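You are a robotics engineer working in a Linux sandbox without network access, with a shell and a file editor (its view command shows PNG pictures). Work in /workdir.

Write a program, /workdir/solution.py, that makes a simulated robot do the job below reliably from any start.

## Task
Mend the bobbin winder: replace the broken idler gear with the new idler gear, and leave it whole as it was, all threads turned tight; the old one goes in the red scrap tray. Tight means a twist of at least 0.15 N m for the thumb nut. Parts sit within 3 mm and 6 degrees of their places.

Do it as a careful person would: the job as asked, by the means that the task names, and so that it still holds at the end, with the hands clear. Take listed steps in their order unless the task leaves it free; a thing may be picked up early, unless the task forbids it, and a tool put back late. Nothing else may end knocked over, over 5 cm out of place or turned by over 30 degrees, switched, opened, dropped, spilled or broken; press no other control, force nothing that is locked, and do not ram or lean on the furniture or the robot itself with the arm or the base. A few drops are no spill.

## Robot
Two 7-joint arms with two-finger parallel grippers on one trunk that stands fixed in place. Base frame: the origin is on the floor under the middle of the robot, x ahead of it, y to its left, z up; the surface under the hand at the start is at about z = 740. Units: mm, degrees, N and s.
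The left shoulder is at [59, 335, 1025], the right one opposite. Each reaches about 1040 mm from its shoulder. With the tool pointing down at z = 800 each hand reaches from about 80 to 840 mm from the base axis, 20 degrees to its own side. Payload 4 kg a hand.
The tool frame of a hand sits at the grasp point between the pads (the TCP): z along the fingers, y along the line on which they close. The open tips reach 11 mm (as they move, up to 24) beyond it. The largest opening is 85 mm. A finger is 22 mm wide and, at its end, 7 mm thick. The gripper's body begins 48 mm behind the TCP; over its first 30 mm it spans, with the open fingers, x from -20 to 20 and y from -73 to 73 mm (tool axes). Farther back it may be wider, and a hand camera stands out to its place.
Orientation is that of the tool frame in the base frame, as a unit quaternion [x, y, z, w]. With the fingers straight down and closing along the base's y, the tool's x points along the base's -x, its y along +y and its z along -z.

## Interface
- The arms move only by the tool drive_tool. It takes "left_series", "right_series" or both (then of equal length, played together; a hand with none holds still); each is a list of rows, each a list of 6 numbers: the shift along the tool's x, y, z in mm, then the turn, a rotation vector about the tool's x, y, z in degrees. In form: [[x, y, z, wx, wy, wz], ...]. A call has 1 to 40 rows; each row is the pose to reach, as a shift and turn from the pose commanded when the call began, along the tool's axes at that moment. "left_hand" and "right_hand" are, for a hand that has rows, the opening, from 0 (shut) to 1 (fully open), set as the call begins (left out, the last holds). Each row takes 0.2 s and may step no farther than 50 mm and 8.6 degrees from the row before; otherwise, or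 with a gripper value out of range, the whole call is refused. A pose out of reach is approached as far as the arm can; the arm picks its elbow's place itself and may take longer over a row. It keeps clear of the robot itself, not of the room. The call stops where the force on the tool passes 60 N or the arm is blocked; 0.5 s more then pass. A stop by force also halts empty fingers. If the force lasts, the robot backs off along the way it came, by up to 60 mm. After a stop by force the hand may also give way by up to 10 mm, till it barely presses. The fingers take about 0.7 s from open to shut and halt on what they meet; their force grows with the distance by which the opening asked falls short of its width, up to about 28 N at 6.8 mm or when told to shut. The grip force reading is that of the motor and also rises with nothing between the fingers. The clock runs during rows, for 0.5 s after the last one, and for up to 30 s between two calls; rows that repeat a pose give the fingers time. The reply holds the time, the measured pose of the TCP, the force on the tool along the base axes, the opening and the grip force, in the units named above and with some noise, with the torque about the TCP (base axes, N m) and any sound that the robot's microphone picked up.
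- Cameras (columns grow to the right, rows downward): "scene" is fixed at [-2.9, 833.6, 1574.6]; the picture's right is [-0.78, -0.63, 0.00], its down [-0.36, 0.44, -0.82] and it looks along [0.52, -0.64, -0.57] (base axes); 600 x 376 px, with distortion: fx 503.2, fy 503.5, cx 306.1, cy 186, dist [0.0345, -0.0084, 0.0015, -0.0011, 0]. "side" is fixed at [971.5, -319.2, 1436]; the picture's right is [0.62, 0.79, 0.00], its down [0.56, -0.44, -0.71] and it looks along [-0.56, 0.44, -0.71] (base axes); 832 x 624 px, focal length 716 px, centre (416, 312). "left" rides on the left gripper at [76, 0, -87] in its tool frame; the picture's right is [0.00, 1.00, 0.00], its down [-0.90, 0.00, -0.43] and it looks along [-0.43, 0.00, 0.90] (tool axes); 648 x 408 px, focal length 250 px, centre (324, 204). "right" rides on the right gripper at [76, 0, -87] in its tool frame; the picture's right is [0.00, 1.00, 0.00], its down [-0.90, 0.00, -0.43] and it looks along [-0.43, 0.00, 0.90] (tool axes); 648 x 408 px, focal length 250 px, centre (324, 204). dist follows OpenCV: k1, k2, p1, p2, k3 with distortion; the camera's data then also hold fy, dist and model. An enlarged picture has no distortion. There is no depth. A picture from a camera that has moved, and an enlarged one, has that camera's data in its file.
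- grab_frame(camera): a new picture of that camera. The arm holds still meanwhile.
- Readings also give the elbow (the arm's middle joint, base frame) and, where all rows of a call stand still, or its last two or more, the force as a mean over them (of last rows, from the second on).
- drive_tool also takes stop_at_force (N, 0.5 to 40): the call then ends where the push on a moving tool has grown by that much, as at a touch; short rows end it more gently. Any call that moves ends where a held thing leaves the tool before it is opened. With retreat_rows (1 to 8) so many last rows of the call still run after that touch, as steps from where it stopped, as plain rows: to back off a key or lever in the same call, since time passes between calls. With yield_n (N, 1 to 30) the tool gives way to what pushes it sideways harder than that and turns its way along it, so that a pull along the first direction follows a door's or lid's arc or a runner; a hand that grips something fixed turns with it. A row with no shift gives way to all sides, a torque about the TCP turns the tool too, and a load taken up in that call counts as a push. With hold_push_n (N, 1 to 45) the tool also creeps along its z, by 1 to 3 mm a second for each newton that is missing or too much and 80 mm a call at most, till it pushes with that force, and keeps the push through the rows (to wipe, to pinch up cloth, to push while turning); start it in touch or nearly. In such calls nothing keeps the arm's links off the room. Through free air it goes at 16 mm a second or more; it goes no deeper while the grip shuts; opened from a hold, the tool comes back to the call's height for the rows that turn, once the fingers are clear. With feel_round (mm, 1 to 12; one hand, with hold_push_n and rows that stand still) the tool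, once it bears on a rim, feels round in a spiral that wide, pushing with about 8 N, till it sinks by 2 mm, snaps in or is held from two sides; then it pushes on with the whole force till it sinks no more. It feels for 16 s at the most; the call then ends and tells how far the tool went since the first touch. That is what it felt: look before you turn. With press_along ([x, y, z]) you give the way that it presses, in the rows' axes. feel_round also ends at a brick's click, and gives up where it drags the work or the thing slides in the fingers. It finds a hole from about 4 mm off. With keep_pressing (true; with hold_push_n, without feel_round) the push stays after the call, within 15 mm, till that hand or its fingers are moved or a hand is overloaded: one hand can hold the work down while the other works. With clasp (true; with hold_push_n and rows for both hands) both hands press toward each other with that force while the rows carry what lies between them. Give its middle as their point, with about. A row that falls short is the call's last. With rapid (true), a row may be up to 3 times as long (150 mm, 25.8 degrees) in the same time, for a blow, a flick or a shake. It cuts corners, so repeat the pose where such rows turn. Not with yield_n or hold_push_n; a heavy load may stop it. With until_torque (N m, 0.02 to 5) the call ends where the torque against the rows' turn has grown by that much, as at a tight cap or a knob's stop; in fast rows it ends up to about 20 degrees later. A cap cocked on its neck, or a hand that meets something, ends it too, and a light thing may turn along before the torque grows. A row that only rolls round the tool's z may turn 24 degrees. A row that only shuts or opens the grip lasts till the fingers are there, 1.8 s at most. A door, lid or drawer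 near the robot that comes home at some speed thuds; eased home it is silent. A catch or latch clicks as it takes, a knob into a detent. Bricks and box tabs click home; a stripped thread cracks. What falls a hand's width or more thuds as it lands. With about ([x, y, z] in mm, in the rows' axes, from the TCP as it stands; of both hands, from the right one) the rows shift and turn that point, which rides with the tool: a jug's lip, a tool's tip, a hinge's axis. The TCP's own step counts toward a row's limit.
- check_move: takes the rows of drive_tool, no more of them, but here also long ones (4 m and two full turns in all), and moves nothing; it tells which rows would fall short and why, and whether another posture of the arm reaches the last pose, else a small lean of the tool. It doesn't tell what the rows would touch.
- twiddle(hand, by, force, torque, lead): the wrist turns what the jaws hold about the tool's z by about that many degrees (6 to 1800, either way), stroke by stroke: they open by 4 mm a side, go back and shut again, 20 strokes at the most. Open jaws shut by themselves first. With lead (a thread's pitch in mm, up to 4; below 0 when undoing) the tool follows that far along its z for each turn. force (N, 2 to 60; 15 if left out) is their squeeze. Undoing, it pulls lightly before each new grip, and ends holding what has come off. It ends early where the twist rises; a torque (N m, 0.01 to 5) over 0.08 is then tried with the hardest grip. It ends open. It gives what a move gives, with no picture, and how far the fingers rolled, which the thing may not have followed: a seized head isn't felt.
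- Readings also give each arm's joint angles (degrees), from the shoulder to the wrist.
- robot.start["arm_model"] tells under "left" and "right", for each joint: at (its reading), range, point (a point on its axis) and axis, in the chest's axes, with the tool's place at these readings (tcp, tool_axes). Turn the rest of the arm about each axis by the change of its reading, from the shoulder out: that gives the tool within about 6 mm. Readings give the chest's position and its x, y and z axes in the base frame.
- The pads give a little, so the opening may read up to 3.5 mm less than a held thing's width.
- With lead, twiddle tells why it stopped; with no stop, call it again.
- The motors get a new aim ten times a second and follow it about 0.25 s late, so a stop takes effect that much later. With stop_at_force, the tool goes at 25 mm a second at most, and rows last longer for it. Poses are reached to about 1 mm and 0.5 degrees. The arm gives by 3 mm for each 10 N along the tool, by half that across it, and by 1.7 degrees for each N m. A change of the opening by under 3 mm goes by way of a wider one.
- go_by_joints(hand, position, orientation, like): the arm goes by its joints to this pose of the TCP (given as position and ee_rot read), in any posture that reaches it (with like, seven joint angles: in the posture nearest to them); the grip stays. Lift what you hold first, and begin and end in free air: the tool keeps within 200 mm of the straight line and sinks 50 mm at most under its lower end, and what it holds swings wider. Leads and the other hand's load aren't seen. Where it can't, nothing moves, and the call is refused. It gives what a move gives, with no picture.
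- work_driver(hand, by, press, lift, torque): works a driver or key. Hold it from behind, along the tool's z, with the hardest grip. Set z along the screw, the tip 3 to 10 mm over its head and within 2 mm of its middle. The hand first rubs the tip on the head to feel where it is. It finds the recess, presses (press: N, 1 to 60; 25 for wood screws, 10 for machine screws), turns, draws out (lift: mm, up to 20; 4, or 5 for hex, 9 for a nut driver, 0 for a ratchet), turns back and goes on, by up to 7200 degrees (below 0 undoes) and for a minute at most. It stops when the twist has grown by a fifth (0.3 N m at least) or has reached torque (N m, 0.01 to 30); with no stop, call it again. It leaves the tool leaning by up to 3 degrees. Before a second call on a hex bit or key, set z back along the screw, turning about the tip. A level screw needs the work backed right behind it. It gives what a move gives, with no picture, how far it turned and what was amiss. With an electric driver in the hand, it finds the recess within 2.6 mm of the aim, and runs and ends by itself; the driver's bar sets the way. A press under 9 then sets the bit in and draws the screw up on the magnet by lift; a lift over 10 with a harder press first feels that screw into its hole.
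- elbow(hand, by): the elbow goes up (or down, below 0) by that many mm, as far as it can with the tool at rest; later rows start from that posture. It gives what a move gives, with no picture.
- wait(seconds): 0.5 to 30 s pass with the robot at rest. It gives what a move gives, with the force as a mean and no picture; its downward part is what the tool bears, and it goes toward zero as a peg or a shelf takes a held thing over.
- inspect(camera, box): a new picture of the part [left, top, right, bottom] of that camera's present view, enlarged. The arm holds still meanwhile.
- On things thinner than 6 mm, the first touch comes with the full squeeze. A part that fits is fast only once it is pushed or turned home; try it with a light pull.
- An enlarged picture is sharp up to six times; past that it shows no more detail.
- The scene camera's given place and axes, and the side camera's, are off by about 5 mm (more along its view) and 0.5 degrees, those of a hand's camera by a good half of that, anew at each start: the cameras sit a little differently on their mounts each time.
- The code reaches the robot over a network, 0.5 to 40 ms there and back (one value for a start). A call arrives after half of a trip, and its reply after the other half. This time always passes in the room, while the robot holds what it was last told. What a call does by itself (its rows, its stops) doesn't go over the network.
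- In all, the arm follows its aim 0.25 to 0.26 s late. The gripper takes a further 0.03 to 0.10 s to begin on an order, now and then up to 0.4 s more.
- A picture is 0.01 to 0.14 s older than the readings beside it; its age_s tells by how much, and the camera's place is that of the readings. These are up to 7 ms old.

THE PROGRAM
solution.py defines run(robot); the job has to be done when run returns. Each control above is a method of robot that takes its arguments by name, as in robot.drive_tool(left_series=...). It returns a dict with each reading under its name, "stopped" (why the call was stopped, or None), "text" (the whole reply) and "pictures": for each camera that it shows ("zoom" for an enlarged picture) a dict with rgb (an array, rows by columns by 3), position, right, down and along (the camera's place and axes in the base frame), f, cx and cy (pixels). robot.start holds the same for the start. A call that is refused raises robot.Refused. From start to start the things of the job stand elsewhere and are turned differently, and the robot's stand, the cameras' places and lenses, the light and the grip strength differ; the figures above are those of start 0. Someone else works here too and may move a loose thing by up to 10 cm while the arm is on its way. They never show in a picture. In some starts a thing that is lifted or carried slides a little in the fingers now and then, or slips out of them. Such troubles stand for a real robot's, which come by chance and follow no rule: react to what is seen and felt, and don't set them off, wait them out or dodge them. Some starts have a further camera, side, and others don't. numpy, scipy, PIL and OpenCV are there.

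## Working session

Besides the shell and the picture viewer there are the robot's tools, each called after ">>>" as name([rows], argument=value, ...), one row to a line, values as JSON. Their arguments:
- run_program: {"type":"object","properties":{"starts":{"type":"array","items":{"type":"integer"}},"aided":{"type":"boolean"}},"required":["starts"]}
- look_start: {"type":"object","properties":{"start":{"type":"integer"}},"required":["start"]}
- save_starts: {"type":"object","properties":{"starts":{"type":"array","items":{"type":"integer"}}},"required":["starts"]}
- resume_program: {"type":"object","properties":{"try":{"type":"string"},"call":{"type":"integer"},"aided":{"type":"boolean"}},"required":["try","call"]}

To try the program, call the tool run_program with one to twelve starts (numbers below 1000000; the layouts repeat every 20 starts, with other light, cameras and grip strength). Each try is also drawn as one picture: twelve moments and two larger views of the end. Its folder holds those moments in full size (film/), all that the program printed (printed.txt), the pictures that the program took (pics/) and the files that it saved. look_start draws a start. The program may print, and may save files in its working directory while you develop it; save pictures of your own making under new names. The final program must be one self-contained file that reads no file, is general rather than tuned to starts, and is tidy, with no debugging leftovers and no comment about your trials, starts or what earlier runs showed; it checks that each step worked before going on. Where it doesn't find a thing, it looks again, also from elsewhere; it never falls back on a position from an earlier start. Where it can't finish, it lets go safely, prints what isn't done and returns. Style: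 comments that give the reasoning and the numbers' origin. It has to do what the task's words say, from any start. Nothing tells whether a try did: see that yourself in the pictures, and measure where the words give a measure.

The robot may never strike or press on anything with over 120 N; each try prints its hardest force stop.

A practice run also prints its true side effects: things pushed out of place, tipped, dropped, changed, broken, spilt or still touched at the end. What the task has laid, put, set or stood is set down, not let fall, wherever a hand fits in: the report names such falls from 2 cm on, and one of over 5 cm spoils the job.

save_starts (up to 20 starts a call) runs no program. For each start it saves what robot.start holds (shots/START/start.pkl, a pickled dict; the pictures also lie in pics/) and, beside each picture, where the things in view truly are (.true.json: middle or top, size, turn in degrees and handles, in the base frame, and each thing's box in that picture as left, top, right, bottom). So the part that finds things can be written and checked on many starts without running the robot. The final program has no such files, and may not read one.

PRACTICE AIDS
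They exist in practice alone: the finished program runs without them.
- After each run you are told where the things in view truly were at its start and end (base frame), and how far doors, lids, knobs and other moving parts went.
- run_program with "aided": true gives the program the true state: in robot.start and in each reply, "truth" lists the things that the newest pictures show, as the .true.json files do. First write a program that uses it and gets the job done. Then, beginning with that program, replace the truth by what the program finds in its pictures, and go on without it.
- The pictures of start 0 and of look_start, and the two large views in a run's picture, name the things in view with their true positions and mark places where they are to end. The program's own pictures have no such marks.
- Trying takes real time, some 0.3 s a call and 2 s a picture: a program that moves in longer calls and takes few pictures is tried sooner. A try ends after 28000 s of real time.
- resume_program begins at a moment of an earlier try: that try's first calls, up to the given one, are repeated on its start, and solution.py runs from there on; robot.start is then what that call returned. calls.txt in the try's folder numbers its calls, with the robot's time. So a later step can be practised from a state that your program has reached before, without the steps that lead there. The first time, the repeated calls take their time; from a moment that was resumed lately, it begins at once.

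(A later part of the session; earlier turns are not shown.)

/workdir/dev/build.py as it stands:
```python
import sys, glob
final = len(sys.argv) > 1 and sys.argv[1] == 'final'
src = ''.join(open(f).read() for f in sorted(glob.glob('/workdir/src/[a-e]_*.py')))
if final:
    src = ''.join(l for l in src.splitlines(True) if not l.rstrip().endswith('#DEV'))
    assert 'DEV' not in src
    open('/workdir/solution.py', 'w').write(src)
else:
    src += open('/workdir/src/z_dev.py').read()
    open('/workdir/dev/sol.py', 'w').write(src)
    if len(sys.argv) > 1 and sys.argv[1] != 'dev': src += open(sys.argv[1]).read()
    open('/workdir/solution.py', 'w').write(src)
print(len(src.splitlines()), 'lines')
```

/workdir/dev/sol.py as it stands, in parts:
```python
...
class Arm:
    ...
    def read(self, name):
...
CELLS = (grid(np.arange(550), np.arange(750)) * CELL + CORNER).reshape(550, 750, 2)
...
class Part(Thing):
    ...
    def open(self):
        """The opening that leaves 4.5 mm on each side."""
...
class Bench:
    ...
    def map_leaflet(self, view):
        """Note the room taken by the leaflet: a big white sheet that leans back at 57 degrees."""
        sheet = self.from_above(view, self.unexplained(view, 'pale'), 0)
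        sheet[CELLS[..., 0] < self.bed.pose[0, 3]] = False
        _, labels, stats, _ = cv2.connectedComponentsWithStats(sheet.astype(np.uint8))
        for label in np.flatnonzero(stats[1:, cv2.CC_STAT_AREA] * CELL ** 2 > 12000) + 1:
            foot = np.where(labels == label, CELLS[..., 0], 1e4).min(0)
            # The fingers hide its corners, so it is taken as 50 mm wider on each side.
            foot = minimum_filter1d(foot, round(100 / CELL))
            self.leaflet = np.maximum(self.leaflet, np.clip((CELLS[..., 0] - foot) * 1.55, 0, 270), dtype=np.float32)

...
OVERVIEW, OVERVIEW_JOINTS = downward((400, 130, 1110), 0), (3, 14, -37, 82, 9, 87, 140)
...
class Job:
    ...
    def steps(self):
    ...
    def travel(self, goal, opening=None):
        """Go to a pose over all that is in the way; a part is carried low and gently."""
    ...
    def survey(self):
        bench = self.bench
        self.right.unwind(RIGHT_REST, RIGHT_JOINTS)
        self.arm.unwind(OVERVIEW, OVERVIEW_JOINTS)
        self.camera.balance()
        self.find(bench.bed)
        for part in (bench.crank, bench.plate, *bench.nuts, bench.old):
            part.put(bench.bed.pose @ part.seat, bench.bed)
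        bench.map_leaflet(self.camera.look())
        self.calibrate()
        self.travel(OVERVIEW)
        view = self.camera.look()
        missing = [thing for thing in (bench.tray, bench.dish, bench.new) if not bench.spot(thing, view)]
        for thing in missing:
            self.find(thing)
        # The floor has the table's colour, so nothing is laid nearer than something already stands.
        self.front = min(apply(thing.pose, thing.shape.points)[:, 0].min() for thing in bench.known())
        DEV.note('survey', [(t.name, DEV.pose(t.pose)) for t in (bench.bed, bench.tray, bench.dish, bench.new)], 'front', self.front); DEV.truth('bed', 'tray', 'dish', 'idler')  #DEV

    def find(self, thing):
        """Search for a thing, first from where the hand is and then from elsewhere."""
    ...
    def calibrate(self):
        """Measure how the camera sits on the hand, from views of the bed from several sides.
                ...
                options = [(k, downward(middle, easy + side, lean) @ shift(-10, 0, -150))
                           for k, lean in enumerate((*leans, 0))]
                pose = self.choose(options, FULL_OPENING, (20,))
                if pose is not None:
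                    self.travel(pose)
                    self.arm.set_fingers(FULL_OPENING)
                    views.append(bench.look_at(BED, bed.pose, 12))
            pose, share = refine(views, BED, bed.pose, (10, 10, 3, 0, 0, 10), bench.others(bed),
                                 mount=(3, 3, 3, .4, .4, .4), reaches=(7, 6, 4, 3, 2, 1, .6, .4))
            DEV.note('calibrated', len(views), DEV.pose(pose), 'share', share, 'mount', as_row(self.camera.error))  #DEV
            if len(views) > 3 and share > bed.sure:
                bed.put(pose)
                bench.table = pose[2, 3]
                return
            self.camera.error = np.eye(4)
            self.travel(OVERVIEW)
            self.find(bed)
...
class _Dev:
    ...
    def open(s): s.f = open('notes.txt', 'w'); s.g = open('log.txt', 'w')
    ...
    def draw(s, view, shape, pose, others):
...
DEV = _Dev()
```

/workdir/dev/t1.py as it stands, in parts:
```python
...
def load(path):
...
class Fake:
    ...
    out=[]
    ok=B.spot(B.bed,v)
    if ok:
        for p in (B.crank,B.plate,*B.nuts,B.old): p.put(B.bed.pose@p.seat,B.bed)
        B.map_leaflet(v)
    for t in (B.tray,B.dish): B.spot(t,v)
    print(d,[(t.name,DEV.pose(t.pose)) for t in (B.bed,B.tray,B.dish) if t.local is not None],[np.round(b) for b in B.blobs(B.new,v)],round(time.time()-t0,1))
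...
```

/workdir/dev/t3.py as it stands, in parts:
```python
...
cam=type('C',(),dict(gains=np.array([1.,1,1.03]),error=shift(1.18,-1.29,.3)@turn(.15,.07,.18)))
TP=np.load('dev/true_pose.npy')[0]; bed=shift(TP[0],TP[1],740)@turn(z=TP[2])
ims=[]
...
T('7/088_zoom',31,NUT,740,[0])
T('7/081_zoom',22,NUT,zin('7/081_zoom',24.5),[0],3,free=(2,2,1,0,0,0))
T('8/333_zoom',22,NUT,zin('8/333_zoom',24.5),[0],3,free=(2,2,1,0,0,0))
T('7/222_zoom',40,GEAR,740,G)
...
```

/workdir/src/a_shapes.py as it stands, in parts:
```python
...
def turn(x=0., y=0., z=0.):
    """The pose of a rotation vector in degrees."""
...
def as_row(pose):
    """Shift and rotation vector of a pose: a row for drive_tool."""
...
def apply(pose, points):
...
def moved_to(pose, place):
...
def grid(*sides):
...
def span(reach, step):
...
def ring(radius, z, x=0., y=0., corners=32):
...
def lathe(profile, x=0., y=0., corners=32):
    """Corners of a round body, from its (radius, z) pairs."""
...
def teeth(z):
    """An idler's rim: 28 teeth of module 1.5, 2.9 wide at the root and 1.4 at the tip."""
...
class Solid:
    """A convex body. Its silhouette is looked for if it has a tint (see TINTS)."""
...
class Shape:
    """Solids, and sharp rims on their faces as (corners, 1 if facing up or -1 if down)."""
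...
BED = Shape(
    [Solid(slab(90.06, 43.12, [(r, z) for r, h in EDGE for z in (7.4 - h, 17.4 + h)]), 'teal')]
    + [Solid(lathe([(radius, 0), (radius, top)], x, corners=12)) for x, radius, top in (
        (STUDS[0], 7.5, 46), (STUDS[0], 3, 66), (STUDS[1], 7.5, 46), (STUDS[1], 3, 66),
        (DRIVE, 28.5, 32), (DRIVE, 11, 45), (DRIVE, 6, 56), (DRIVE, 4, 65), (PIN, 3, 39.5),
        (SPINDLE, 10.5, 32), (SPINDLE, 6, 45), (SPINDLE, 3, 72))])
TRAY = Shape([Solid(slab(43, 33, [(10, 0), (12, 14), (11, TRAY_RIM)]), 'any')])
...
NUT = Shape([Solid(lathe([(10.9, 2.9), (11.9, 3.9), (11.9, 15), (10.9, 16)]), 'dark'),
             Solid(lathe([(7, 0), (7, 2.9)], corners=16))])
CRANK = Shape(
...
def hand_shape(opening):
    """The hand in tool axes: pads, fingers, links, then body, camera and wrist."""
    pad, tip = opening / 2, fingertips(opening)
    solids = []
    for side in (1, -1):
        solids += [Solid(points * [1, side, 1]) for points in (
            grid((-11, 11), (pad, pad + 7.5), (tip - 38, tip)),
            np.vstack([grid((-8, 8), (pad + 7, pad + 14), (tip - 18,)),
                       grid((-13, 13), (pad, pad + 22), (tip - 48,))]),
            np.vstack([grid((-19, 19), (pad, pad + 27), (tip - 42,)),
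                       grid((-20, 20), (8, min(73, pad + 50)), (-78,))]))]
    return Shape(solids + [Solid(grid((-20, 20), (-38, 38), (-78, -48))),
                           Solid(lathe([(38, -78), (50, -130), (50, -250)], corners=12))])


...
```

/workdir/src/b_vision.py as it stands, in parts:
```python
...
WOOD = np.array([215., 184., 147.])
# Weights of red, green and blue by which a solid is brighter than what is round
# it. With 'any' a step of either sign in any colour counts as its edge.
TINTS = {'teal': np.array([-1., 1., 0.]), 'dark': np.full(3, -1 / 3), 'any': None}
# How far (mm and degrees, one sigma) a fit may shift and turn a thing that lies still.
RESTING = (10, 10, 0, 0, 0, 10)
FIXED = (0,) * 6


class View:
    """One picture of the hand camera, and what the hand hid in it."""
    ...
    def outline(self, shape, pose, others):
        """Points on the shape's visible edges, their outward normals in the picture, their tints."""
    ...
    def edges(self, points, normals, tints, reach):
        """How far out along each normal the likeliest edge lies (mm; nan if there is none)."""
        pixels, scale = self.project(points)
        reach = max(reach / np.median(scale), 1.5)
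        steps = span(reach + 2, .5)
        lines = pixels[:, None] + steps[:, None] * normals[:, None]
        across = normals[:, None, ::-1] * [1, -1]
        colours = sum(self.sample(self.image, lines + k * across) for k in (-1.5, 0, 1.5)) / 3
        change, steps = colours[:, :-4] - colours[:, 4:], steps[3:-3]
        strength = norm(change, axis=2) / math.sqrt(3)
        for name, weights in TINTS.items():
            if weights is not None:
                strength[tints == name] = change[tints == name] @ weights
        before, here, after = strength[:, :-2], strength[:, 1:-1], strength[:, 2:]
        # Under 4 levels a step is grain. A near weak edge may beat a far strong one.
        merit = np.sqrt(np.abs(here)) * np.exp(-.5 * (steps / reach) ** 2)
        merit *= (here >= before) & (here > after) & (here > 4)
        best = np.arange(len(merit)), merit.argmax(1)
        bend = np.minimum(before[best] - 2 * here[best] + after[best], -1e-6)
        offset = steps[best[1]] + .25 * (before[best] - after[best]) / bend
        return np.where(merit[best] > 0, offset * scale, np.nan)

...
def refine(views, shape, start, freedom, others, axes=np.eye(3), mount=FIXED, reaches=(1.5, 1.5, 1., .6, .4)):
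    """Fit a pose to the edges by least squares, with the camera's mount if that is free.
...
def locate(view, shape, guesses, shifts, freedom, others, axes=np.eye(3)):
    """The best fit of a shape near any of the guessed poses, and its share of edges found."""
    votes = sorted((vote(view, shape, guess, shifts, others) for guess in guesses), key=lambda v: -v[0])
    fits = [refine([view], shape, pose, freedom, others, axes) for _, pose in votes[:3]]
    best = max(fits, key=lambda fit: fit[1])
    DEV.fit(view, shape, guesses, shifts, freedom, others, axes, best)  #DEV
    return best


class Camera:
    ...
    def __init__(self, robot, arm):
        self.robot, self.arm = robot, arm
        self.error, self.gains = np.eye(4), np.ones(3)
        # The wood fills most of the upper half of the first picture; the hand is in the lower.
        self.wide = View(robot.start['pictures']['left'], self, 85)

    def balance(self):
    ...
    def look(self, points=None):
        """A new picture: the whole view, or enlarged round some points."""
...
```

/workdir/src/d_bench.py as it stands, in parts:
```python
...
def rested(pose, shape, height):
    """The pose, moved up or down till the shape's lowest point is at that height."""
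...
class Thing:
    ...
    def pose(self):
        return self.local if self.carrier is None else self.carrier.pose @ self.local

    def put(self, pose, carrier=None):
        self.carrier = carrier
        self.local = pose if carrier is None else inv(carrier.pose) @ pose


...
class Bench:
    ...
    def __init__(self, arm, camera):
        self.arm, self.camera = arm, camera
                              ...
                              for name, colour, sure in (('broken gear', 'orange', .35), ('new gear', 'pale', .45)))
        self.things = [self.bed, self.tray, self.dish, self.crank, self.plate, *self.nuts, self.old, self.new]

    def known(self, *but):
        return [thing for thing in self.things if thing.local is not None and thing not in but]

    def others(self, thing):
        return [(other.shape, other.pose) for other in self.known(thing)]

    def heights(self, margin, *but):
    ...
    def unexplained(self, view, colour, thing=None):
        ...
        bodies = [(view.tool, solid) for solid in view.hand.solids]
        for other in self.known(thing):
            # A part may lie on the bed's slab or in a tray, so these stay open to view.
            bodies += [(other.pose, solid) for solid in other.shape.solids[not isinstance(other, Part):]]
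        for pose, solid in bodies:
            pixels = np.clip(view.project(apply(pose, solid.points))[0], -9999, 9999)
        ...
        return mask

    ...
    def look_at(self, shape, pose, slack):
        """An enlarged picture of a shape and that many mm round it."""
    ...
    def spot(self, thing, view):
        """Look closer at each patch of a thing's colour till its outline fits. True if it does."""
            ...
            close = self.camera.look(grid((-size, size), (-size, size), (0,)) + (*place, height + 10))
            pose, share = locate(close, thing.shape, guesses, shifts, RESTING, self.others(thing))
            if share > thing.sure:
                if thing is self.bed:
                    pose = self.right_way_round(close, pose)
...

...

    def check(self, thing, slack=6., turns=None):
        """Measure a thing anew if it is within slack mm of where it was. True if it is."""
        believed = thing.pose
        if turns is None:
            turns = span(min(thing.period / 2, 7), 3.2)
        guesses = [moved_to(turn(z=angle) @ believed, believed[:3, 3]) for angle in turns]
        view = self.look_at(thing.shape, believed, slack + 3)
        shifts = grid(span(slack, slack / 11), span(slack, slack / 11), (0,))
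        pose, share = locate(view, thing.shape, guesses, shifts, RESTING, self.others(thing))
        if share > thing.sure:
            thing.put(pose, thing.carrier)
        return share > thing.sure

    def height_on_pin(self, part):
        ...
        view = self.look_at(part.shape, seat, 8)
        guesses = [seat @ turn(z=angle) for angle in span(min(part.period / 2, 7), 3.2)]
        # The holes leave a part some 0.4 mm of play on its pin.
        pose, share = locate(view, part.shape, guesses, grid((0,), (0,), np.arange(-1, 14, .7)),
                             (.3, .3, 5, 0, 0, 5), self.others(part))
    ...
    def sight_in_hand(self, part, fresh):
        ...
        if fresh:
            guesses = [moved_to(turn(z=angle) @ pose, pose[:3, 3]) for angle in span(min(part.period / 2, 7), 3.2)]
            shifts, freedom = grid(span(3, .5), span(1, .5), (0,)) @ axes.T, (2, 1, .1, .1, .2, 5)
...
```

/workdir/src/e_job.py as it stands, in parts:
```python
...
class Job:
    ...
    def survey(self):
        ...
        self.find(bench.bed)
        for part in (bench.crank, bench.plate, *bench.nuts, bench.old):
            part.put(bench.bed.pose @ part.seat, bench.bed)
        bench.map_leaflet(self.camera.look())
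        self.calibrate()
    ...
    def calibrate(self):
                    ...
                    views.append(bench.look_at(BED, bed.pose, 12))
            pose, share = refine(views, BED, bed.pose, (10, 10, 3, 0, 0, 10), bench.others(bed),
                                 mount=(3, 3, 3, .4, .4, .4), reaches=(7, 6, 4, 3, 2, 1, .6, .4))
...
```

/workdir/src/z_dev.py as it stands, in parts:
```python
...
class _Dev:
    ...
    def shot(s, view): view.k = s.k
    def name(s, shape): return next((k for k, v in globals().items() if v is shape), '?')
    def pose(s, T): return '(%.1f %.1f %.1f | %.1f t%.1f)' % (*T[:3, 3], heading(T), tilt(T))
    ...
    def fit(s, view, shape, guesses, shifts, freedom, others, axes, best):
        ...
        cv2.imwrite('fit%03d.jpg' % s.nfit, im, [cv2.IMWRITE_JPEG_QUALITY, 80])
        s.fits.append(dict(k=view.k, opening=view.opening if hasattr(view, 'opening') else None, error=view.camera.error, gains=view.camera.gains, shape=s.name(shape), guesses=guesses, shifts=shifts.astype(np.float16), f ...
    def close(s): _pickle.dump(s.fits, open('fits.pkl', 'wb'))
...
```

View /workdir/v/m.jpg

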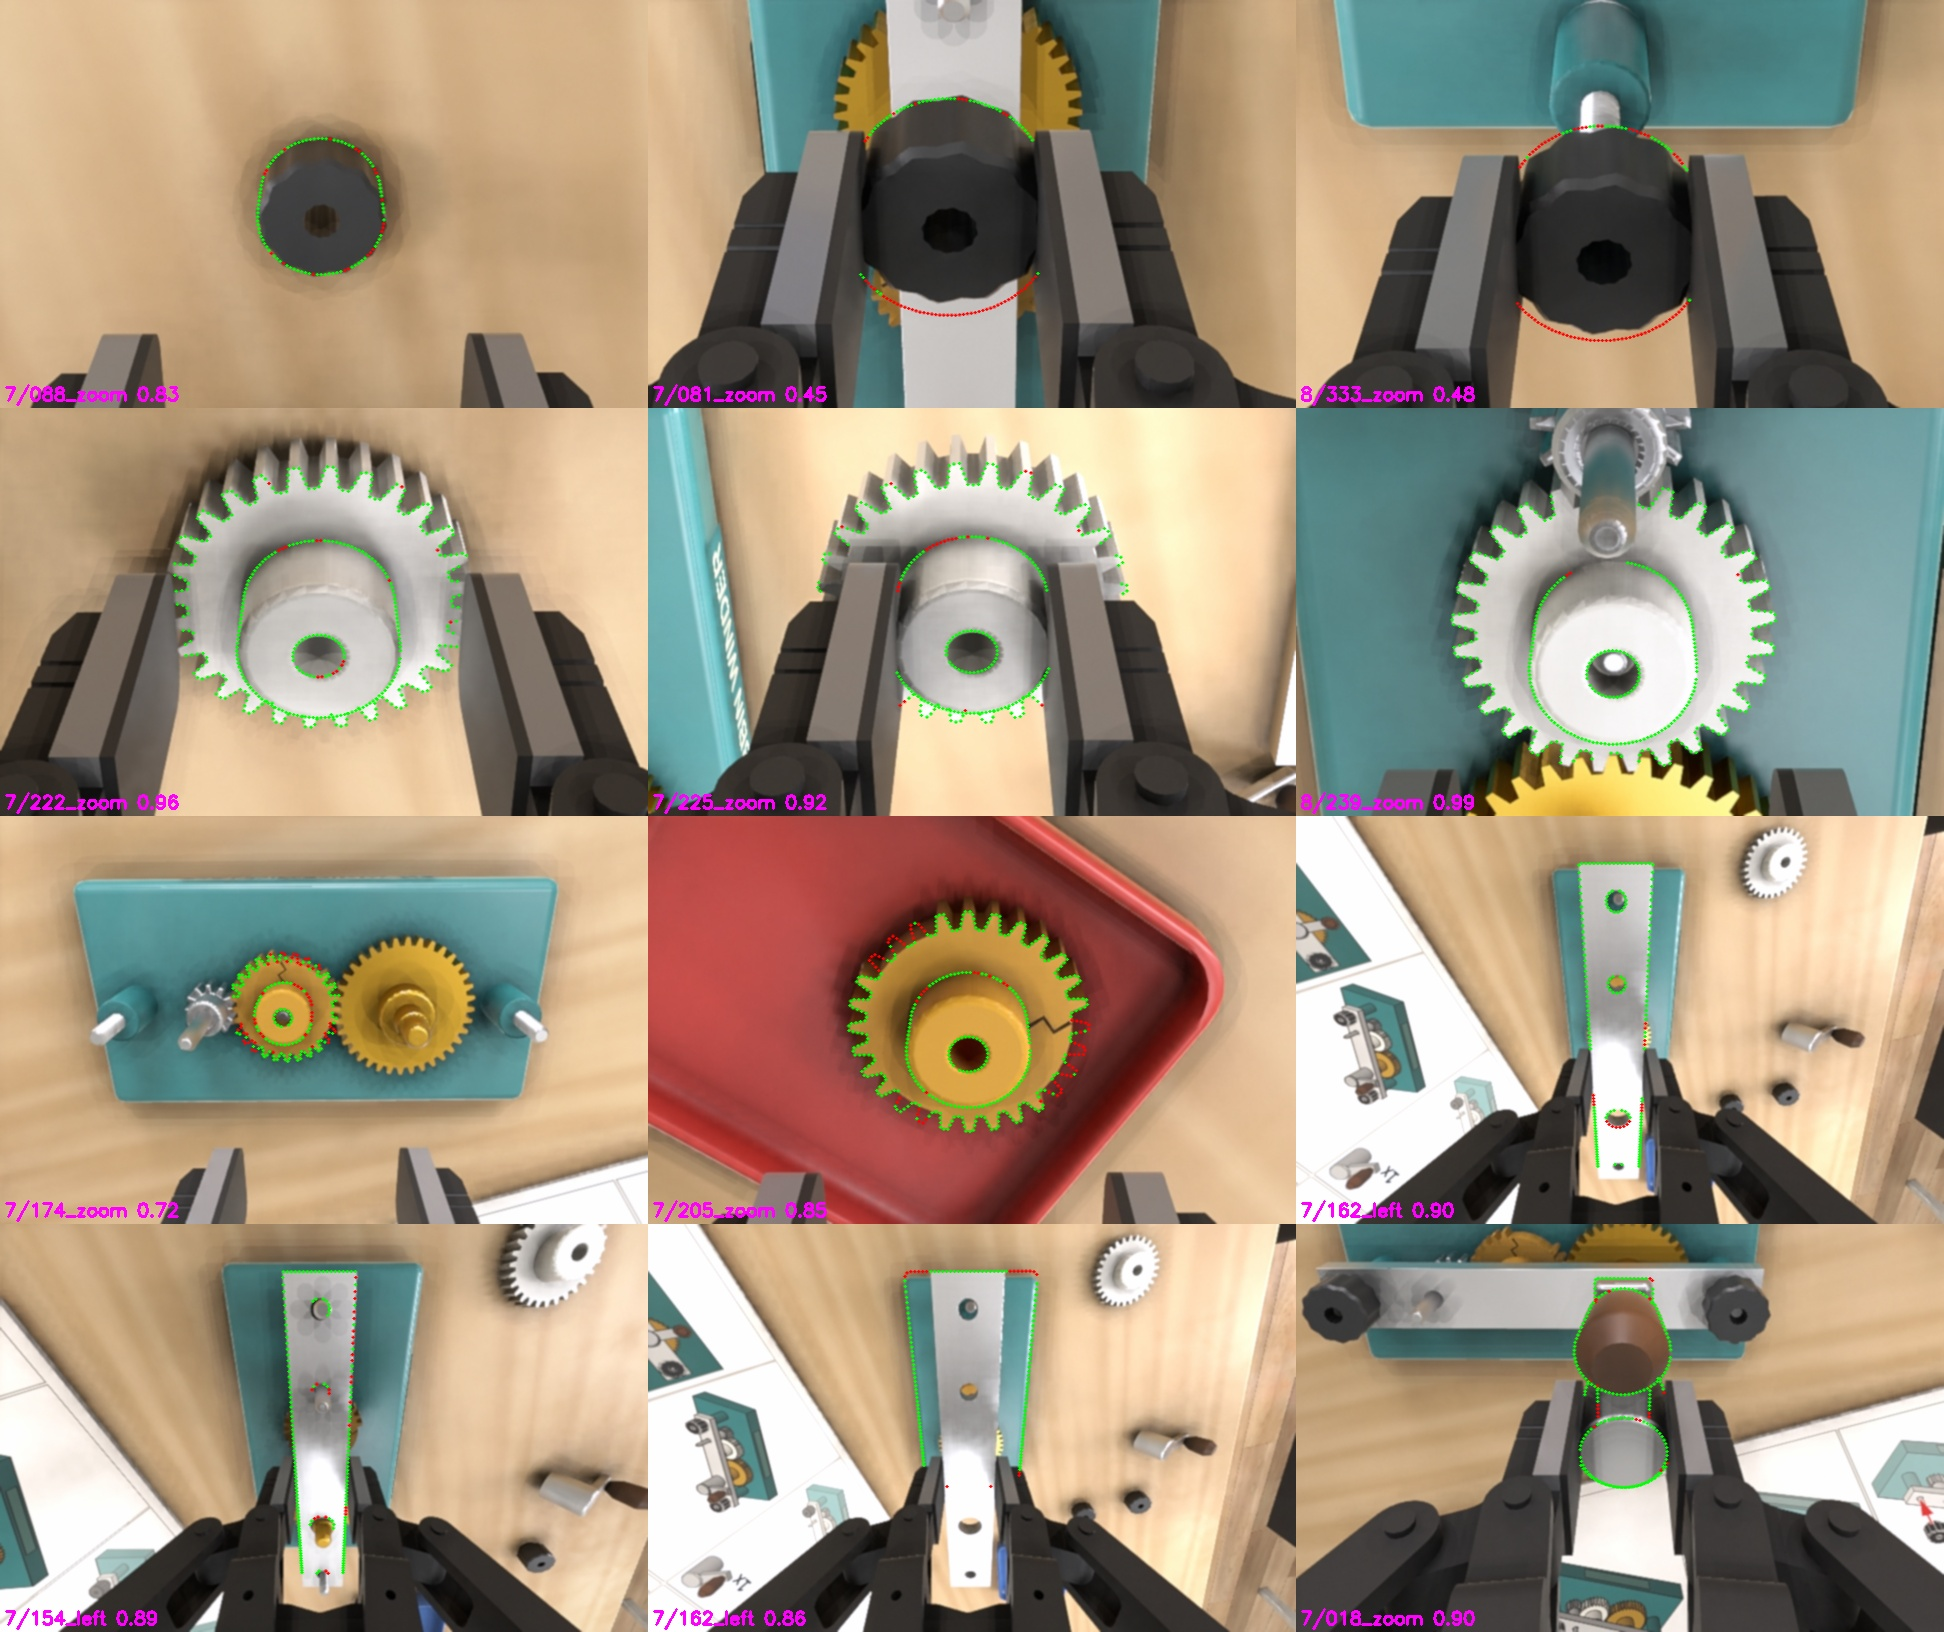

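```bash
cd /workdir; python3 - <<'E'
p='src/b_vision.py'; s=open(p).read()
s=s.replace("""# Weights of red, green and blue by which a solid is brighter than what is round
# it. With 'any' a step of either sign in any colour counts as its edge.
TINTS = {'teal': np.array([-1., 1., 0.]), 'dark': np.full(3, -1 / 3), 'any': None}
""","""# Weights of red, green and blue by which a solid outdoes what is round it, and the least that
# it scores by them. With the tint 'any', a step of either sign in any colour counts as an edge.
TINTS = {'teal': (np.array([-1., 1., 0.]), 6), 'dark': (np.full(3, -1 / 3), -125)}
""")
s=s.replace("""        for name, weights in TINTS.items():
            if weights is not None:
                strength[tints == name] = change[tints == name] @ weights
        before, here, after = strength[:, :-2], strength[:, 1:-1], strength[:, 2:]
""","""        tinted = np.ones((len(points), len(steps)), bool)
        for name, (weights, least) in TINTS.items():
            strength[tints == name] = change[tints == name] @ weights
            tinted[tints == name] = inside[tints == name] @ weights > least
        before, here, after = strength[:, :-2], strength[:, 1:-1], strength[:, 2:]
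""")
s=s.replace("steps = span(reach + 2, .5)","steps = span(reach + 3, .5)")
s=s.replace("change, steps = colours[:, :-4] - colours[:, 4:], steps[3:-3]","change, inside, steps = colours[:, 2:-6] - colours[:, 6:-2], colours[:, :-10], steps[5:-5]")
s=s.replace("merit *= (here >= before) & (here > after) & (here > 4)","merit *= (here >= before) & (here > after) & (here > 4) & tinted")
open(p,'w').write(s)
p='src/a_shapes.py'; s=open(p).read()
s=s.replace("(-38, 38), (-78, -48)","(-38, 38), (-78, -55)")
s=s.replace("""             Solid(lathe([(7, 0), (7, 2.9)], corners=16))])""","""             Solid(lathe([(7, 0), (7, 2.9)], corners=16))], [(ring(3.4, 16), 1)])""")
open(p,'w').write(s)
E
sed -i "s/zin('7\/081_zoom',24.5)/zin('7\/081_zoom',31)/; s/zin('8\/333_zoom',24.5)/zin('8\/333_zoom',31)/" dev/t3.py; python3 dev/build.py; python3 dev/t3.py; python3 dev/t1.py
```

```text
1327 lines
7/088_zoom NUT (400.6 279.5 740.0 | -0.1 t0.0) in tool (-0.9 1.2 93.2 | -105.0 t179.9) 0.88 0.05
7/081_zoom NUT (567.1 190.5 855.4 | 0.0 t0.0) in tool (0.1 -0.0 31.4 | -105.5 t179.6) 0.98 0.05
8/333_zoom NUT (528.1 42.0 809.0 | -0.0 t0.0) in tool (-0.9 -0.0 31.2 | -105.2 t179.7) 0.96 0.04
7/222_zoom GEAR (410.0 50.8 740.0 | 5.9 t0.0) in tool (-0.1 0.1 38.1 | 68.6 t179.9) 0.96 0.15
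7/225_zoom GEAR (408.8 51.1 840.9 | 3.2 t0.0) in tool (0.0 -0.0 38.0 | 71.4 t179.9) 0.92 0.14
8/239_zoom GEAR (543.8 102.4 762.0 | 4.2 t0.0) in tool (-0.0 -0.5 82.9 | 70.4 t179.9) 0.99 0.23
7/174_zoom GEAR (543.9 101.8 762.0 | -2.4 t0.0) in tool (20.2 -15.0 118.7 | -13.1 t179.8) 0.72 0.13
7/205_zoom GEAR (574.4 -139.8 744.0 | 6.4 t0.0) in tool (1.0 0.5 96.5 | 38.5 t179.7) 0.85 0.16
7/162_left PLATE (548.4 116.2 854.9 | -105.3 t0.2) in tool (1.4 0.1 24.6 | 180.0 t179.7) 0.9 0.05
7/154_left PLATE (548.2 115.2 786.0 | -105.2 t0.0) in tool (1.4 0.0 25.3 | 179.9 t179.9) 0.88 0.06
7/162_left BED (546.0 110.8 740.0 | -105.3 t0.0) in tool (7.4 1.3 139.5 | 179.9 t179.8) 0.69 0.04
7/018_zoom CRANK (557.8 149.0 864.0 | -105.7 t0.6) in tool (-0.0 0.1 30.4 | 90.5 t179.5) 0.9 0.05
runs/009_start21 [('winder', '(460.4 69.9 740.0 | -61.3 t0.0)'), ('red tray', '(485.1 -195.4 740.0 | 81.4 t0.0)'), ('blue dish', '(408.2 308.1 740.0 | 79.6 t0.0)')] [array([305., 204.]), array([395., 344.]), array([672., 751.])] 1.3
runs/009_start31 [('red tray', '(448.0 -96.0 740.0 | 138.0 t0.0)'), ('blue dish', '(588.3 279.3 740.0 | 107.6 t0.0)')] [array([510.,  83.]), array([1073.,  -79.]), array([ 849., -100.]), array([702., 709.])] 1.8
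runs/009_start38 [('winder', '(471.9 -66.0 740.0 | -89.2 t0.0)'), ('red tray', '(587.7 -192.1 740.0 | 91.0 t0.0)'), ('blue dish', '(501.9 311.3 740.0 | 90.3 t0.0)')] [array([436.,  98.]), array([507., 341.])] 1.5
runs/010_start0 [('winder', '(552.6 112.8 740.0 | -105.6 t0.0)'), ('red tray', '(589.3 -161.4 740.0 | 100.5 t0.0)'), ('blue dish', '(535.8 359.1 740.0 | 79.0 t0.0)')] [array([413.,  49.]), array([539., 379.]), array([ 789., -594.]), array([504., 122.])] 1.2
runs/010_start22 [('winder', '(386.0 82.6 740.0 | -108.4 t0.0)'), ('red tray', '(531.3 -109.9 740.0 | 95.4 t0.0)'), ('blue dish', '(471.8 371.6 740.0 | 76.2 t0.0)')] [array([621., 807.]), array([356., 296.]), array([475., 392.]), array([346., 109.])] 1.5
runs/010_start23 [('winder', '(466.4 68.9 740.0 | -97.2 t0.0)'), ('red tray', '(421.5 -96.7 740.0 | 177.1 t0.0)'), ('blue dish', '(389.4 312.0 740.0 | 87.4 t0.0)')] [array([507., 242.]), array([1003.,  443.]), array([ 659., -155.]), array([687., 760.])] 1.3
runs/010_start24 [('winder', '(346.3 111.4 740.0 | -142.3 t0.0)'), ('red tray', '(495.4 -73.1 740.0 | 100.5 t0.0)'), ('blue dish', '(421.5 420.8 740.0 | 83.0 t0.0)')] [array([497., 287.]), array([422., 440.]), array([ 665., -150.])] 1.0
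runs/010_start25 [('winder', '(468.5 46.6 740.0 | -88.6 t0.0)'), ('red tray', '(616.0 43.7 740.0 | 95.0 t0.0)'), ('blue dish', '(544.0 266.2 740.0 | 83.3 t0.0)')] [array([641., 185.]), array([537., 725.]), array([547., 277.]), array([424.,  84.])] 0.9
runs/010_start26 [('winder', '(445.3 80.0 740.0 | -92.2 t0.0)'), ('red tray', '(551.4 -159.7 740.0 | 78.3 t0.0)'), ('blue dish', '(468.9 320.9 740.0 | 82.8 t0.0)')] [array([449., 221.]), array([733., 760.]), array([479., 369.])] 1.1
```

```bash
cd /workdir; python3 - <<'E'
p='src/b_vision.py'; s=open(p).read()
s=s.replace("""    fits = [refine([view], shape, pose, freedom, others, axes) for _, pose in votes[:3]]
""","""    starts = [guesses[0]] + [pose for _, pose in votes[:3]]
    fits = [refine([view], shape, pose, freedom, others, axes) for pose in starts]
""")
s=s.replace('"""The best fit of a shape near any of the guessed poses, and its share of edges found."""','"""The best fit of a shape near the guessed poses (the likeliest first), and its share of edges."""')
open(p,'w').write(s)
p='src/d_bench.py'; s=open(p).read()
s=s.replace("""    def put(self, pose, carrier=None):
""","""    def twists(self, pose):
        \"\"\"A pose, then the same turned by up to 6.4 degrees: half the pitch of a gear's teeth.\"\"\"
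        return [moved_to(turn(z=angle) @ pose, pose[:3, 3])
                for angle in (0, 3.2, -3.2, 6.4, -6.4) if abs(angle) < self.period / 2]

    def put(self, pose, carrier=None):
""")
s=s.replace("""    def check(self, thing, slack=6., turns=None):""","""    def check(self, thing, slack=6.):""")
s=s.replace("""        believed = thing.pose
        if turns is None:
            turns = span(min(thing.period / 2, 7), 3.2)
        guesses = [moved_to(turn(z=angle) @ believed, believed[:3, 3]) for angle in turns]
        view = self.look_at(thing.shape, believed, slack + 3)
""","""        view = self.look_at(thing.shape, thing.pose, slack + 3)
""")
s=s.replace("""locate(view, thing.shape, guesses, shifts, RESTING, self.others(thing))
        if share > thing.sure:
            thing.put(pose, thing.carrier)""","""locate(view, thing.shape, thing.twists(thing.pose), shifts, RESTING, self.others(thing))
        if share > thing.sure:
            thing.put(pose, thing.carrier)""")
s=s.replace("""        guesses = [seat @ turn(z=angle) for angle in span(min(part.period / 2, 7), 3.2)]
""","")
s=s.replace("locate(view, part.shape, guesses, grid((0,), (0,), np.arange(-1, 14, .7)),","locate(view, part.shape, part.twists(seat), grid((0,), (0,), np.arange(-1, 14, .7)),")
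s=s.replace("guesses = [moved_to(turn(z=angle) @ pose, pose[:3, 3]) for angle in span(min(part.period / 2, 7), 3.2)]","guesses = part.twists(pose)")
open(p,'w').write(s)
E
python3 dev/build.py; cat > dev/t4.py <<'E'
import sys; sys.path.insert(0,'dev')
from t1 import *
ims=[]
for s in (21,31,38):
    fs=[f[:-4] for f in sorted(glob.glob(f'runs/009_start{s}/pics/*_zoom.png'))]
    R=Fake(load(f'runs/009_start{s}/pics/003_left')); R.inspect=lambda camera,box:{'pictures':{'zoom':load(fs[0])}}
    J=Job(R); B=J.bench; J.camera.balance(); v=J.camera.look(); print(s,B.spot(B.bed,v)); ims.append(DEV.draw(*DEV.lastfit))
    if B.bed.local is None: continue
    for p in (B.crank,B.plate,*B.nuts,B.old): p.put(B.bed.pose@p.seat,B.bed)
    views=[View(load(f),J.camera,85) for f in fs[:4]]; t0=time.time()
    pose,sh=refine(views,BED,B.bed.pose,(10,10,0,0,0,10),B.others(B.bed),mount=(3,3,3,.4,.4,.4),reaches=(7,6,4,3,2,1,.6,.4)); B.bed.put(pose)
    print(DEV.pose(pose),np.load('dev/true_pose.npy')[s%20].round(1),sh,as_row(J.camera.error).round(2),time.time()-t0)
    ims+=[DEV.draw(v,BED,pose,B.others(B.bed)) for v in (views[0],views[2])]
while len(ims)%3: ims.append(ims[0]*0)
cv2.imwrite('v/m.jpg',np.vstack([np.hstack(ims[r:r+3]) for r in range(0,len(ims),3)]))
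E
python3 dev/t4.py
```

```text
1328 lines
21 True
(463.9 71.6 740.0 | -61.1 t0.0) [463.8  71.7 -61.2] 0.9365853658536586 [ 2.91  2.42  2.12  0.02 -0.1  -0.28] 0.12671446800231934
31 False
38 True
(467.3 -63.9 740.0 | -89.0 t0.0) [467.1 -63.1 -89.1] 0.7857142857142857 [-1.67 -3.64  2.89  0.15  0.16 -0.08] 0.12867975234985352
```

View /workdir/v/m.jpg

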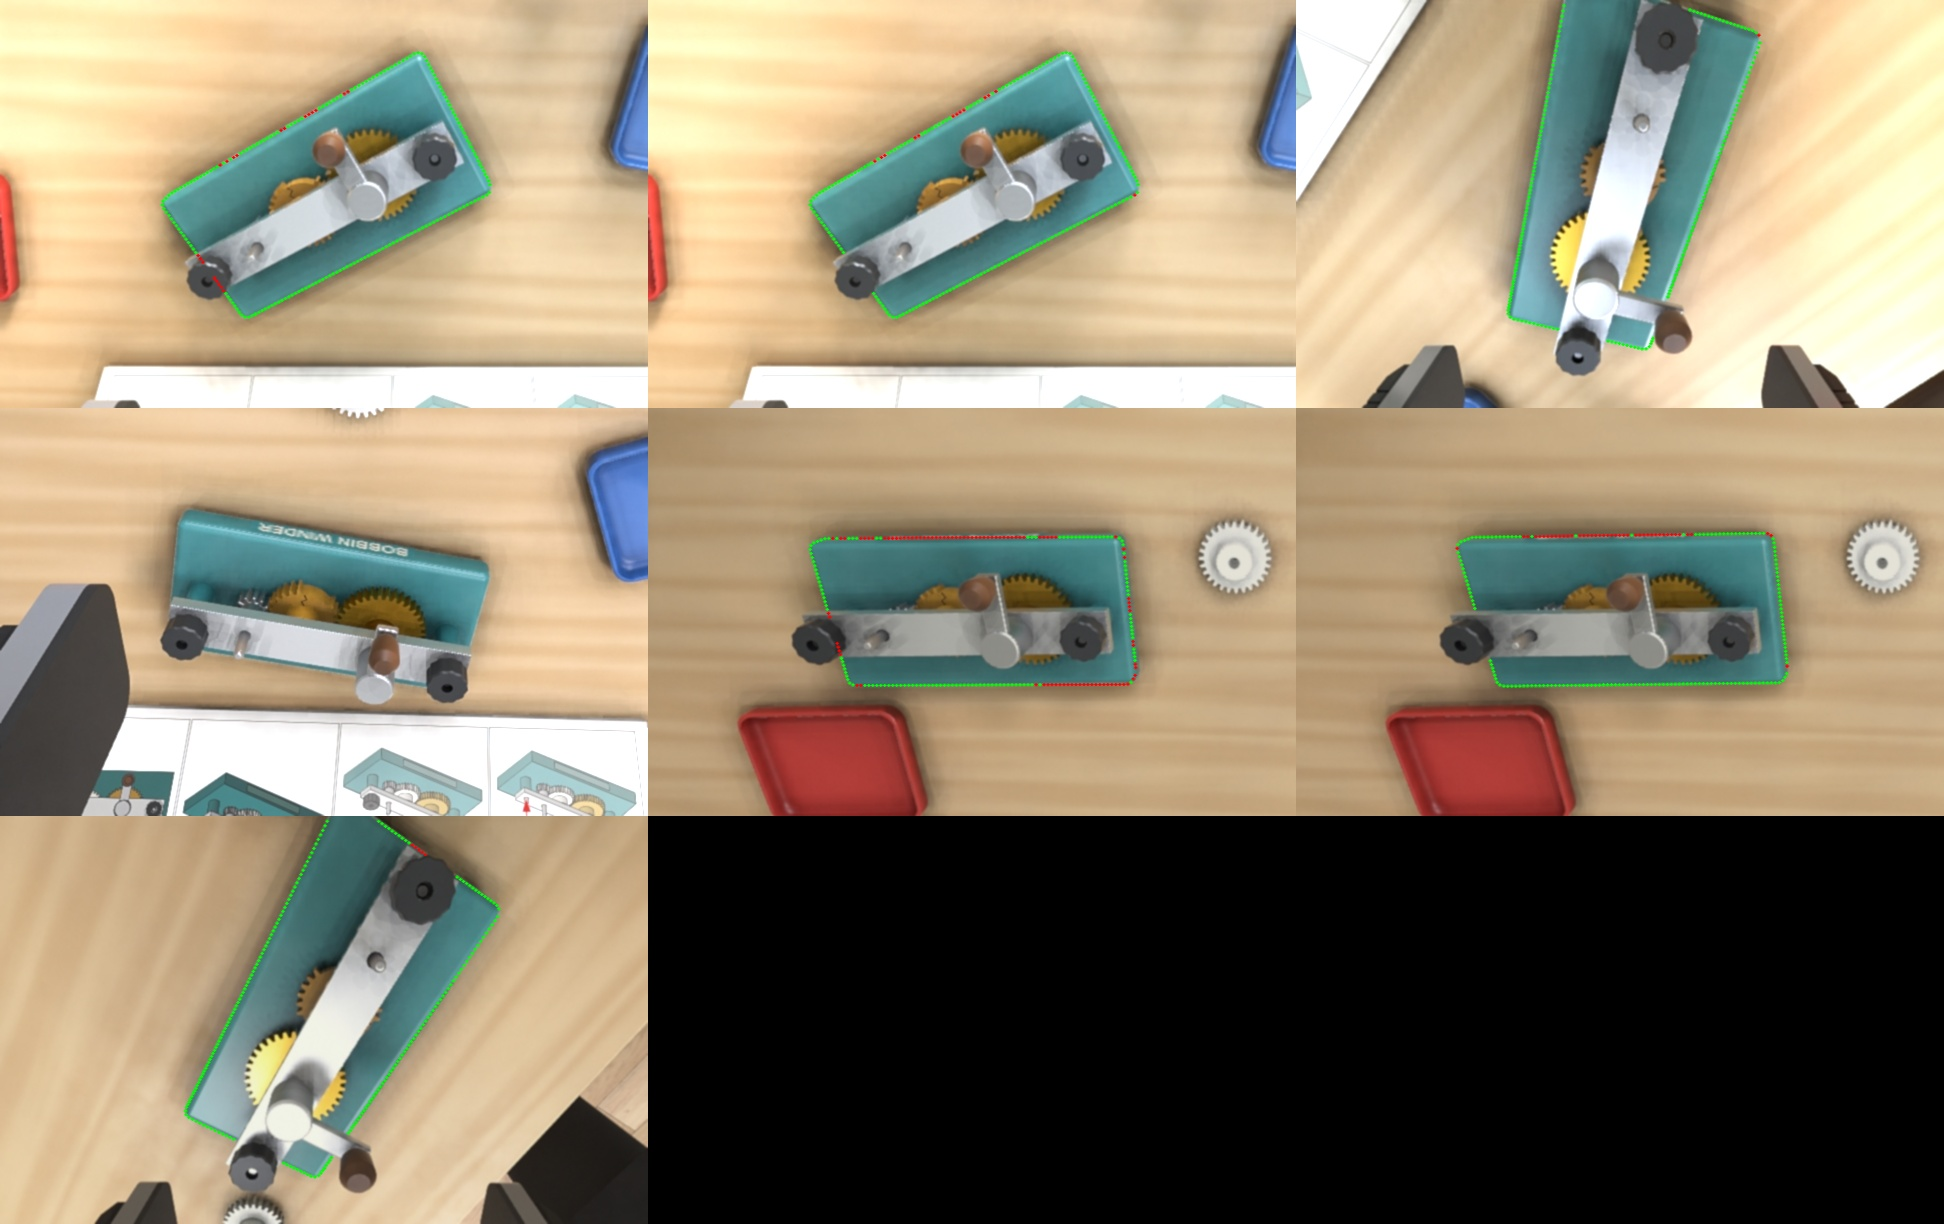

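```bash
cd /workdir; python3 - <<'E'
p='src/d_bench.py'; s=open(p).read()
s=s.replace("""    def known(self, *but):
        return [thing for thing in self.things if thing.local is not None and thing not in but]

    def others(self, thing):
        return [(other.shape, other.pose) for other in self.known(thing)]
""","""        for part in (self.crank, self.plate, *self.nuts, self.old):
            part.carrier, part.local = self.bed, part.seat

    def known(self, *but):
        return [thing for thing in self.things if thing not in but and thing.pose is not None]

    def laden(self, thing):
        \"\"\"A thing's shape with the parts that it carries, which hide some of its outline.\"\"\"
        riders = [Solid(apply(part.local, solid.points)) for part in self.things if part.carrier is thing
                  for solid in part.shape.solids]
        return Shape(thing.shape.solids + riders, thing.shape.rims) if riders else thing.shape

    def others(self, thing):
        return [(other.shape, other.pose) for other in self.known(thing) if other.carrier is not thing]
""").replace("self.old, self.new]\n\n        for part","self.old, self.new]\n        for part")
s=s.replace("""        return self.local if self.carrier is None else self.carrier.pose @ self.local
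""","""        \"\"\"Where it is, or None if that isn't known yet.\"\"\"
        if self.carrier is None:
            return self.local
        return None if self.carrier.pose is None else self.carrier.pose @ self.local
""")
s=s.replace("""            pose, share = locate(close, thing.shape, guesses, shifts, RESTING, self.others(thing))
            if share > thing.sure:
                if thing is self.bed:""","""            pose, share = locate(close, self.laden(thing), guesses, shifts, FAR_OFF, self.others(thing))
            if share > thing.sure:
                pose = rested(pose, thing.shape, height)
                if thing is self.bed:""")
s=s.replace("locate(view, thing.shape, thing.twists(thing.pose), shifts, RESTING","locate(view, self.laden(thing), thing.twists(thing.pose), shifts, RESTING")
s=s.replace("""        for other in self.known(thing):
            # A part may""","""        for other in self.known(thing):
            if other.carrier is thing is not None:
                continue
            # A part may""")
open(p,'w').write(s)
p='src/b_vision.py'; s=open(p).read()
s=s.replace("""RESTING = (10, 10, 0, 0, 0, 10)
""","""RESTING = (10, 10, 0, 0, 0, 10)
# From far off its height is left a little free, since the camera's is known to 3 mm only.
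FAR_OFF = (10, 10, 1, 0, 0, 10)
""")
open(p,'w').write(s)
p='src/e_job.py'; s=open(p).read()
s=s.replace("""        for part in (bench.crank, bench.plate, *bench.nuts, bench.old):
            part.put(bench.bed.pose @ part.seat, bench.bed)
""","")
s=s.replace("refine(views, BED, bed.pose,","refine(views, bench.laden(bed), bed.pose,")
open(p,'w').write(s)
p='src/z_dev.py'; s=open(p).read()
s=s.replace("if v is shape), '?')","if v is shape), 'BED+' if shape.solids[0] is BED.solids[0] else 'TRAY+')")
s=s.replace("shape=s.name(shape), guesses","shape=s.name(shape), riders=[x.points for x in shape.solids if x not in BED.solids + TRAY.solids] if '+' in s.name(shape) else None, guesses")
open(p,'w').write(s)
E
python3 dev/build.py; sed -i 's/refine(views,BED,/refine(views,B.laden(B.bed),/' dev/t4.py; python3 dev/t4.py; python3 dev/t1.py | cut -c1-170
```

```text
1342 lines
21 True
(463.9 71.6 740.0 | -61.1 t0.0) [463.8  71.7 -61.2] 0.9320388349514563 [ 2.92  2.42  2.12  0.02 -0.1  -0.29] 0.16124296188354492
31 True
(658.7 59.7 740.0 | -102.0 t0.0) [ 658.7   59.4 -101.7] 0.877906976744186 [-0.39 -2.25  6.03  0.15  0.21  0.04] 0.15691590309143066
38 True
(467.3 -63.9 740.0 | -89.0 t0.0) [467.1 -63.1 -89.1] 0.8009478672985783 [-1.67 -3.69  2.92  0.14  0.16 -0.07] 0.15857696533203125
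runs/009_start21 [('winder', '(460.5 69.9 740.0 | -61.3 t0.0)'), ('red tray', '(485.1 -195.4 740.0 | 81.4 t0.0)'), ('blue dish', '(406.5 308.5 740.0 | 79.2 t0.0)')] [arra
runs/009_start31 [('winder', '(664.1 56.3 740.0 | -101.9 t0.0)'), ('red tray', '(448.0 -95.8 740.0 | 138.1 t0.0)'), ('blue dish', '(588.2 279.3 740.0 | 107.6 t0.0)')] [ar
runs/009_start38 [('winder', '(471.9 -66.0 740.0 | -89.2 t0.0)'), ('red tray', '(587.6 -192.0 740.0 | 91.0 t0.0)'), ('blue dish', '(501.8 311.2 740.0 | 90.3 t0.0)')] [arr
runs/010_start0 [('winder', '(552.6 112.8 740.0 | -105.6 t0.0)'), ('red tray', '(589.2 -161.3 740.0 | 100.5 t0.0)'), ('blue dish', '(535.8 359.1 740.0 | 78.9 t0.0)')] [ar
runs/010_start22 [('winder', '(386.0 82.6 740.0 | -108.3 t0.0)'), ('red tray', '(531.3 -109.8 740.0 | 95.4 t0.0)'), ('blue dish', '(471.9 371.7 740.0 | 76.1 t0.0)')] [arr
runs/010_start23 [('winder', '(466.2 69.0 740.0 | -97.2 t0.0)'), ('red tray', '(421.6 -96.8 740.0 | -2.8 t0.0)'), ('blue dish', '(389.4 312.0 740.0 | 87.4 t0.0)')] [array
runs/010_start24 [('winder', '(346.5 111.5 740.0 | -142.3 t0.0)'), ('red tray', '(495.4 -73.1 740.0 | 100.5 t0.0)'), ('blue dish', '(421.5 420.9 740.0 | 83.0 t0.0)')] [ar
runs/010_start25 [('winder', '(468.6 46.6 740.0 | -88.6 t0.0)'), ('red tray', '(616.1 43.7 740.0 | 94.9 t0.0)'), ('blue dish', '(544.0 266.2 740.0 | 83.3 t0.0)')] [array(
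runs/010_start26 [('winder', '(972.3 332.1 740.0 | 67.8 t0.0)'), ('red tray', '(551.5 -159.9 740.0 | 78.4 t0.0)'), ('blue dish', '(468.8 320.8 740.0 | 82.8 t0.0)')] [arra
```

```bash
cd /workdir; python3 - <<'E'
p='src/d_bench.py'; s=open(p).read()
s=s.replace("""        sheet[CELLS[..., 0] < self.bed.pose[0, 3]] = False
""","""        # It stands at the back; white things behind the camera are walls.
        sheet[CELLS[..., 0] < view.pose[0, 3] + 100] = False
        self.leaflet[:] = 0
""")
open(p,'w').write(s)
p='src/e_job.py'; s=open(p).read()
s=s.replace("""        self.find(bench.bed)
        bench.map_leaflet(self.camera.look())
        self.calibrate()
        self.travel(OVERVIEW)
        view = self.camera.look()
""","""        view = self.camera.look()
        bench.map_leaflet(view)
        if not bench.spot(bench.bed, view):
            self.find(bench.bed)
        self.calibrate()
        self.travel(OVERVIEW)
        view = self.camera.look()
        bench.map_leaflet(view)
""")
s=s.replace("mount=(3, 3, 3, .4, .4, .4)","mount=(3, 3, 4, .4, .4, .4)")
open(p,'w').write(s)
E
python3 dev/build.py; python3 - <<'E'
s=open('/workdir/dev/t1.py').read()
s=s.replace("    ok=B.spot(B.bed,v)\n    if ok:\n        for p in (B.crank,B.plate,*B.nuts,B.old): p.put(B.bed.pose@p.seat,B.bed)\n        B.map_leaflet(v)\n","    B.map_leaflet(v); ok=B.spot(B.bed,v)\n")
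open('/workdir/dev/t1.py','w').write(s)
E
python3 dev/t1.py | cut -c1-100; python3 -m pyflakes dev/sol.py
```

```text
1347 lines
runs/009_start21 [('winder', '(460.5 69.9 740.0 | -61.3 t0.0)'), ('red tray', '(485.1 -195.4 740.0 |
runs/009_start31 [('winder', '(664.1 56.3 740.0 | -101.9 t0.0)'), ('red tray', '(448.0 -95.8 740.0 |
runs/009_start38 [('winder', '(471.9 -66.0 740.0 | -89.2 t0.0)'), ('red tray', '(587.6 -192.0 740.0 
runs/010_start0 [('winder', '(552.6 112.8 740.0 | -105.6 t0.0)'), ('red tray', '(589.2 -161.3 740.0 
runs/010_start22 [('winder', '(386.0 82.6 740.0 | -108.3 t0.0)'), ('red tray', '(531.3 -109.8 740.0 
runs/010_start23 [('winder', '(466.2 69.0 740.0 | -97.2 t0.0)'), ('red tray', '(421.6 -96.8 740.0 | 
runs/010_start24 [('winder', '(346.5 111.5 740.0 | -142.3 t0.0)'), ('red tray', '(495.4 -73.1 740.0 
runs/010_start25 [('winder', '(468.6 46.6 740.0 | -88.6 t0.0)'), ('red tray', '(616.1 43.7 740.0 | 9
runs/010_start26 [('winder', '(445.4 80.0 740.0 | -92.2 t0.0)'), ('red tray', '(551.5 -159.9 740.0 |
python3.13: No module named pyflakes
```

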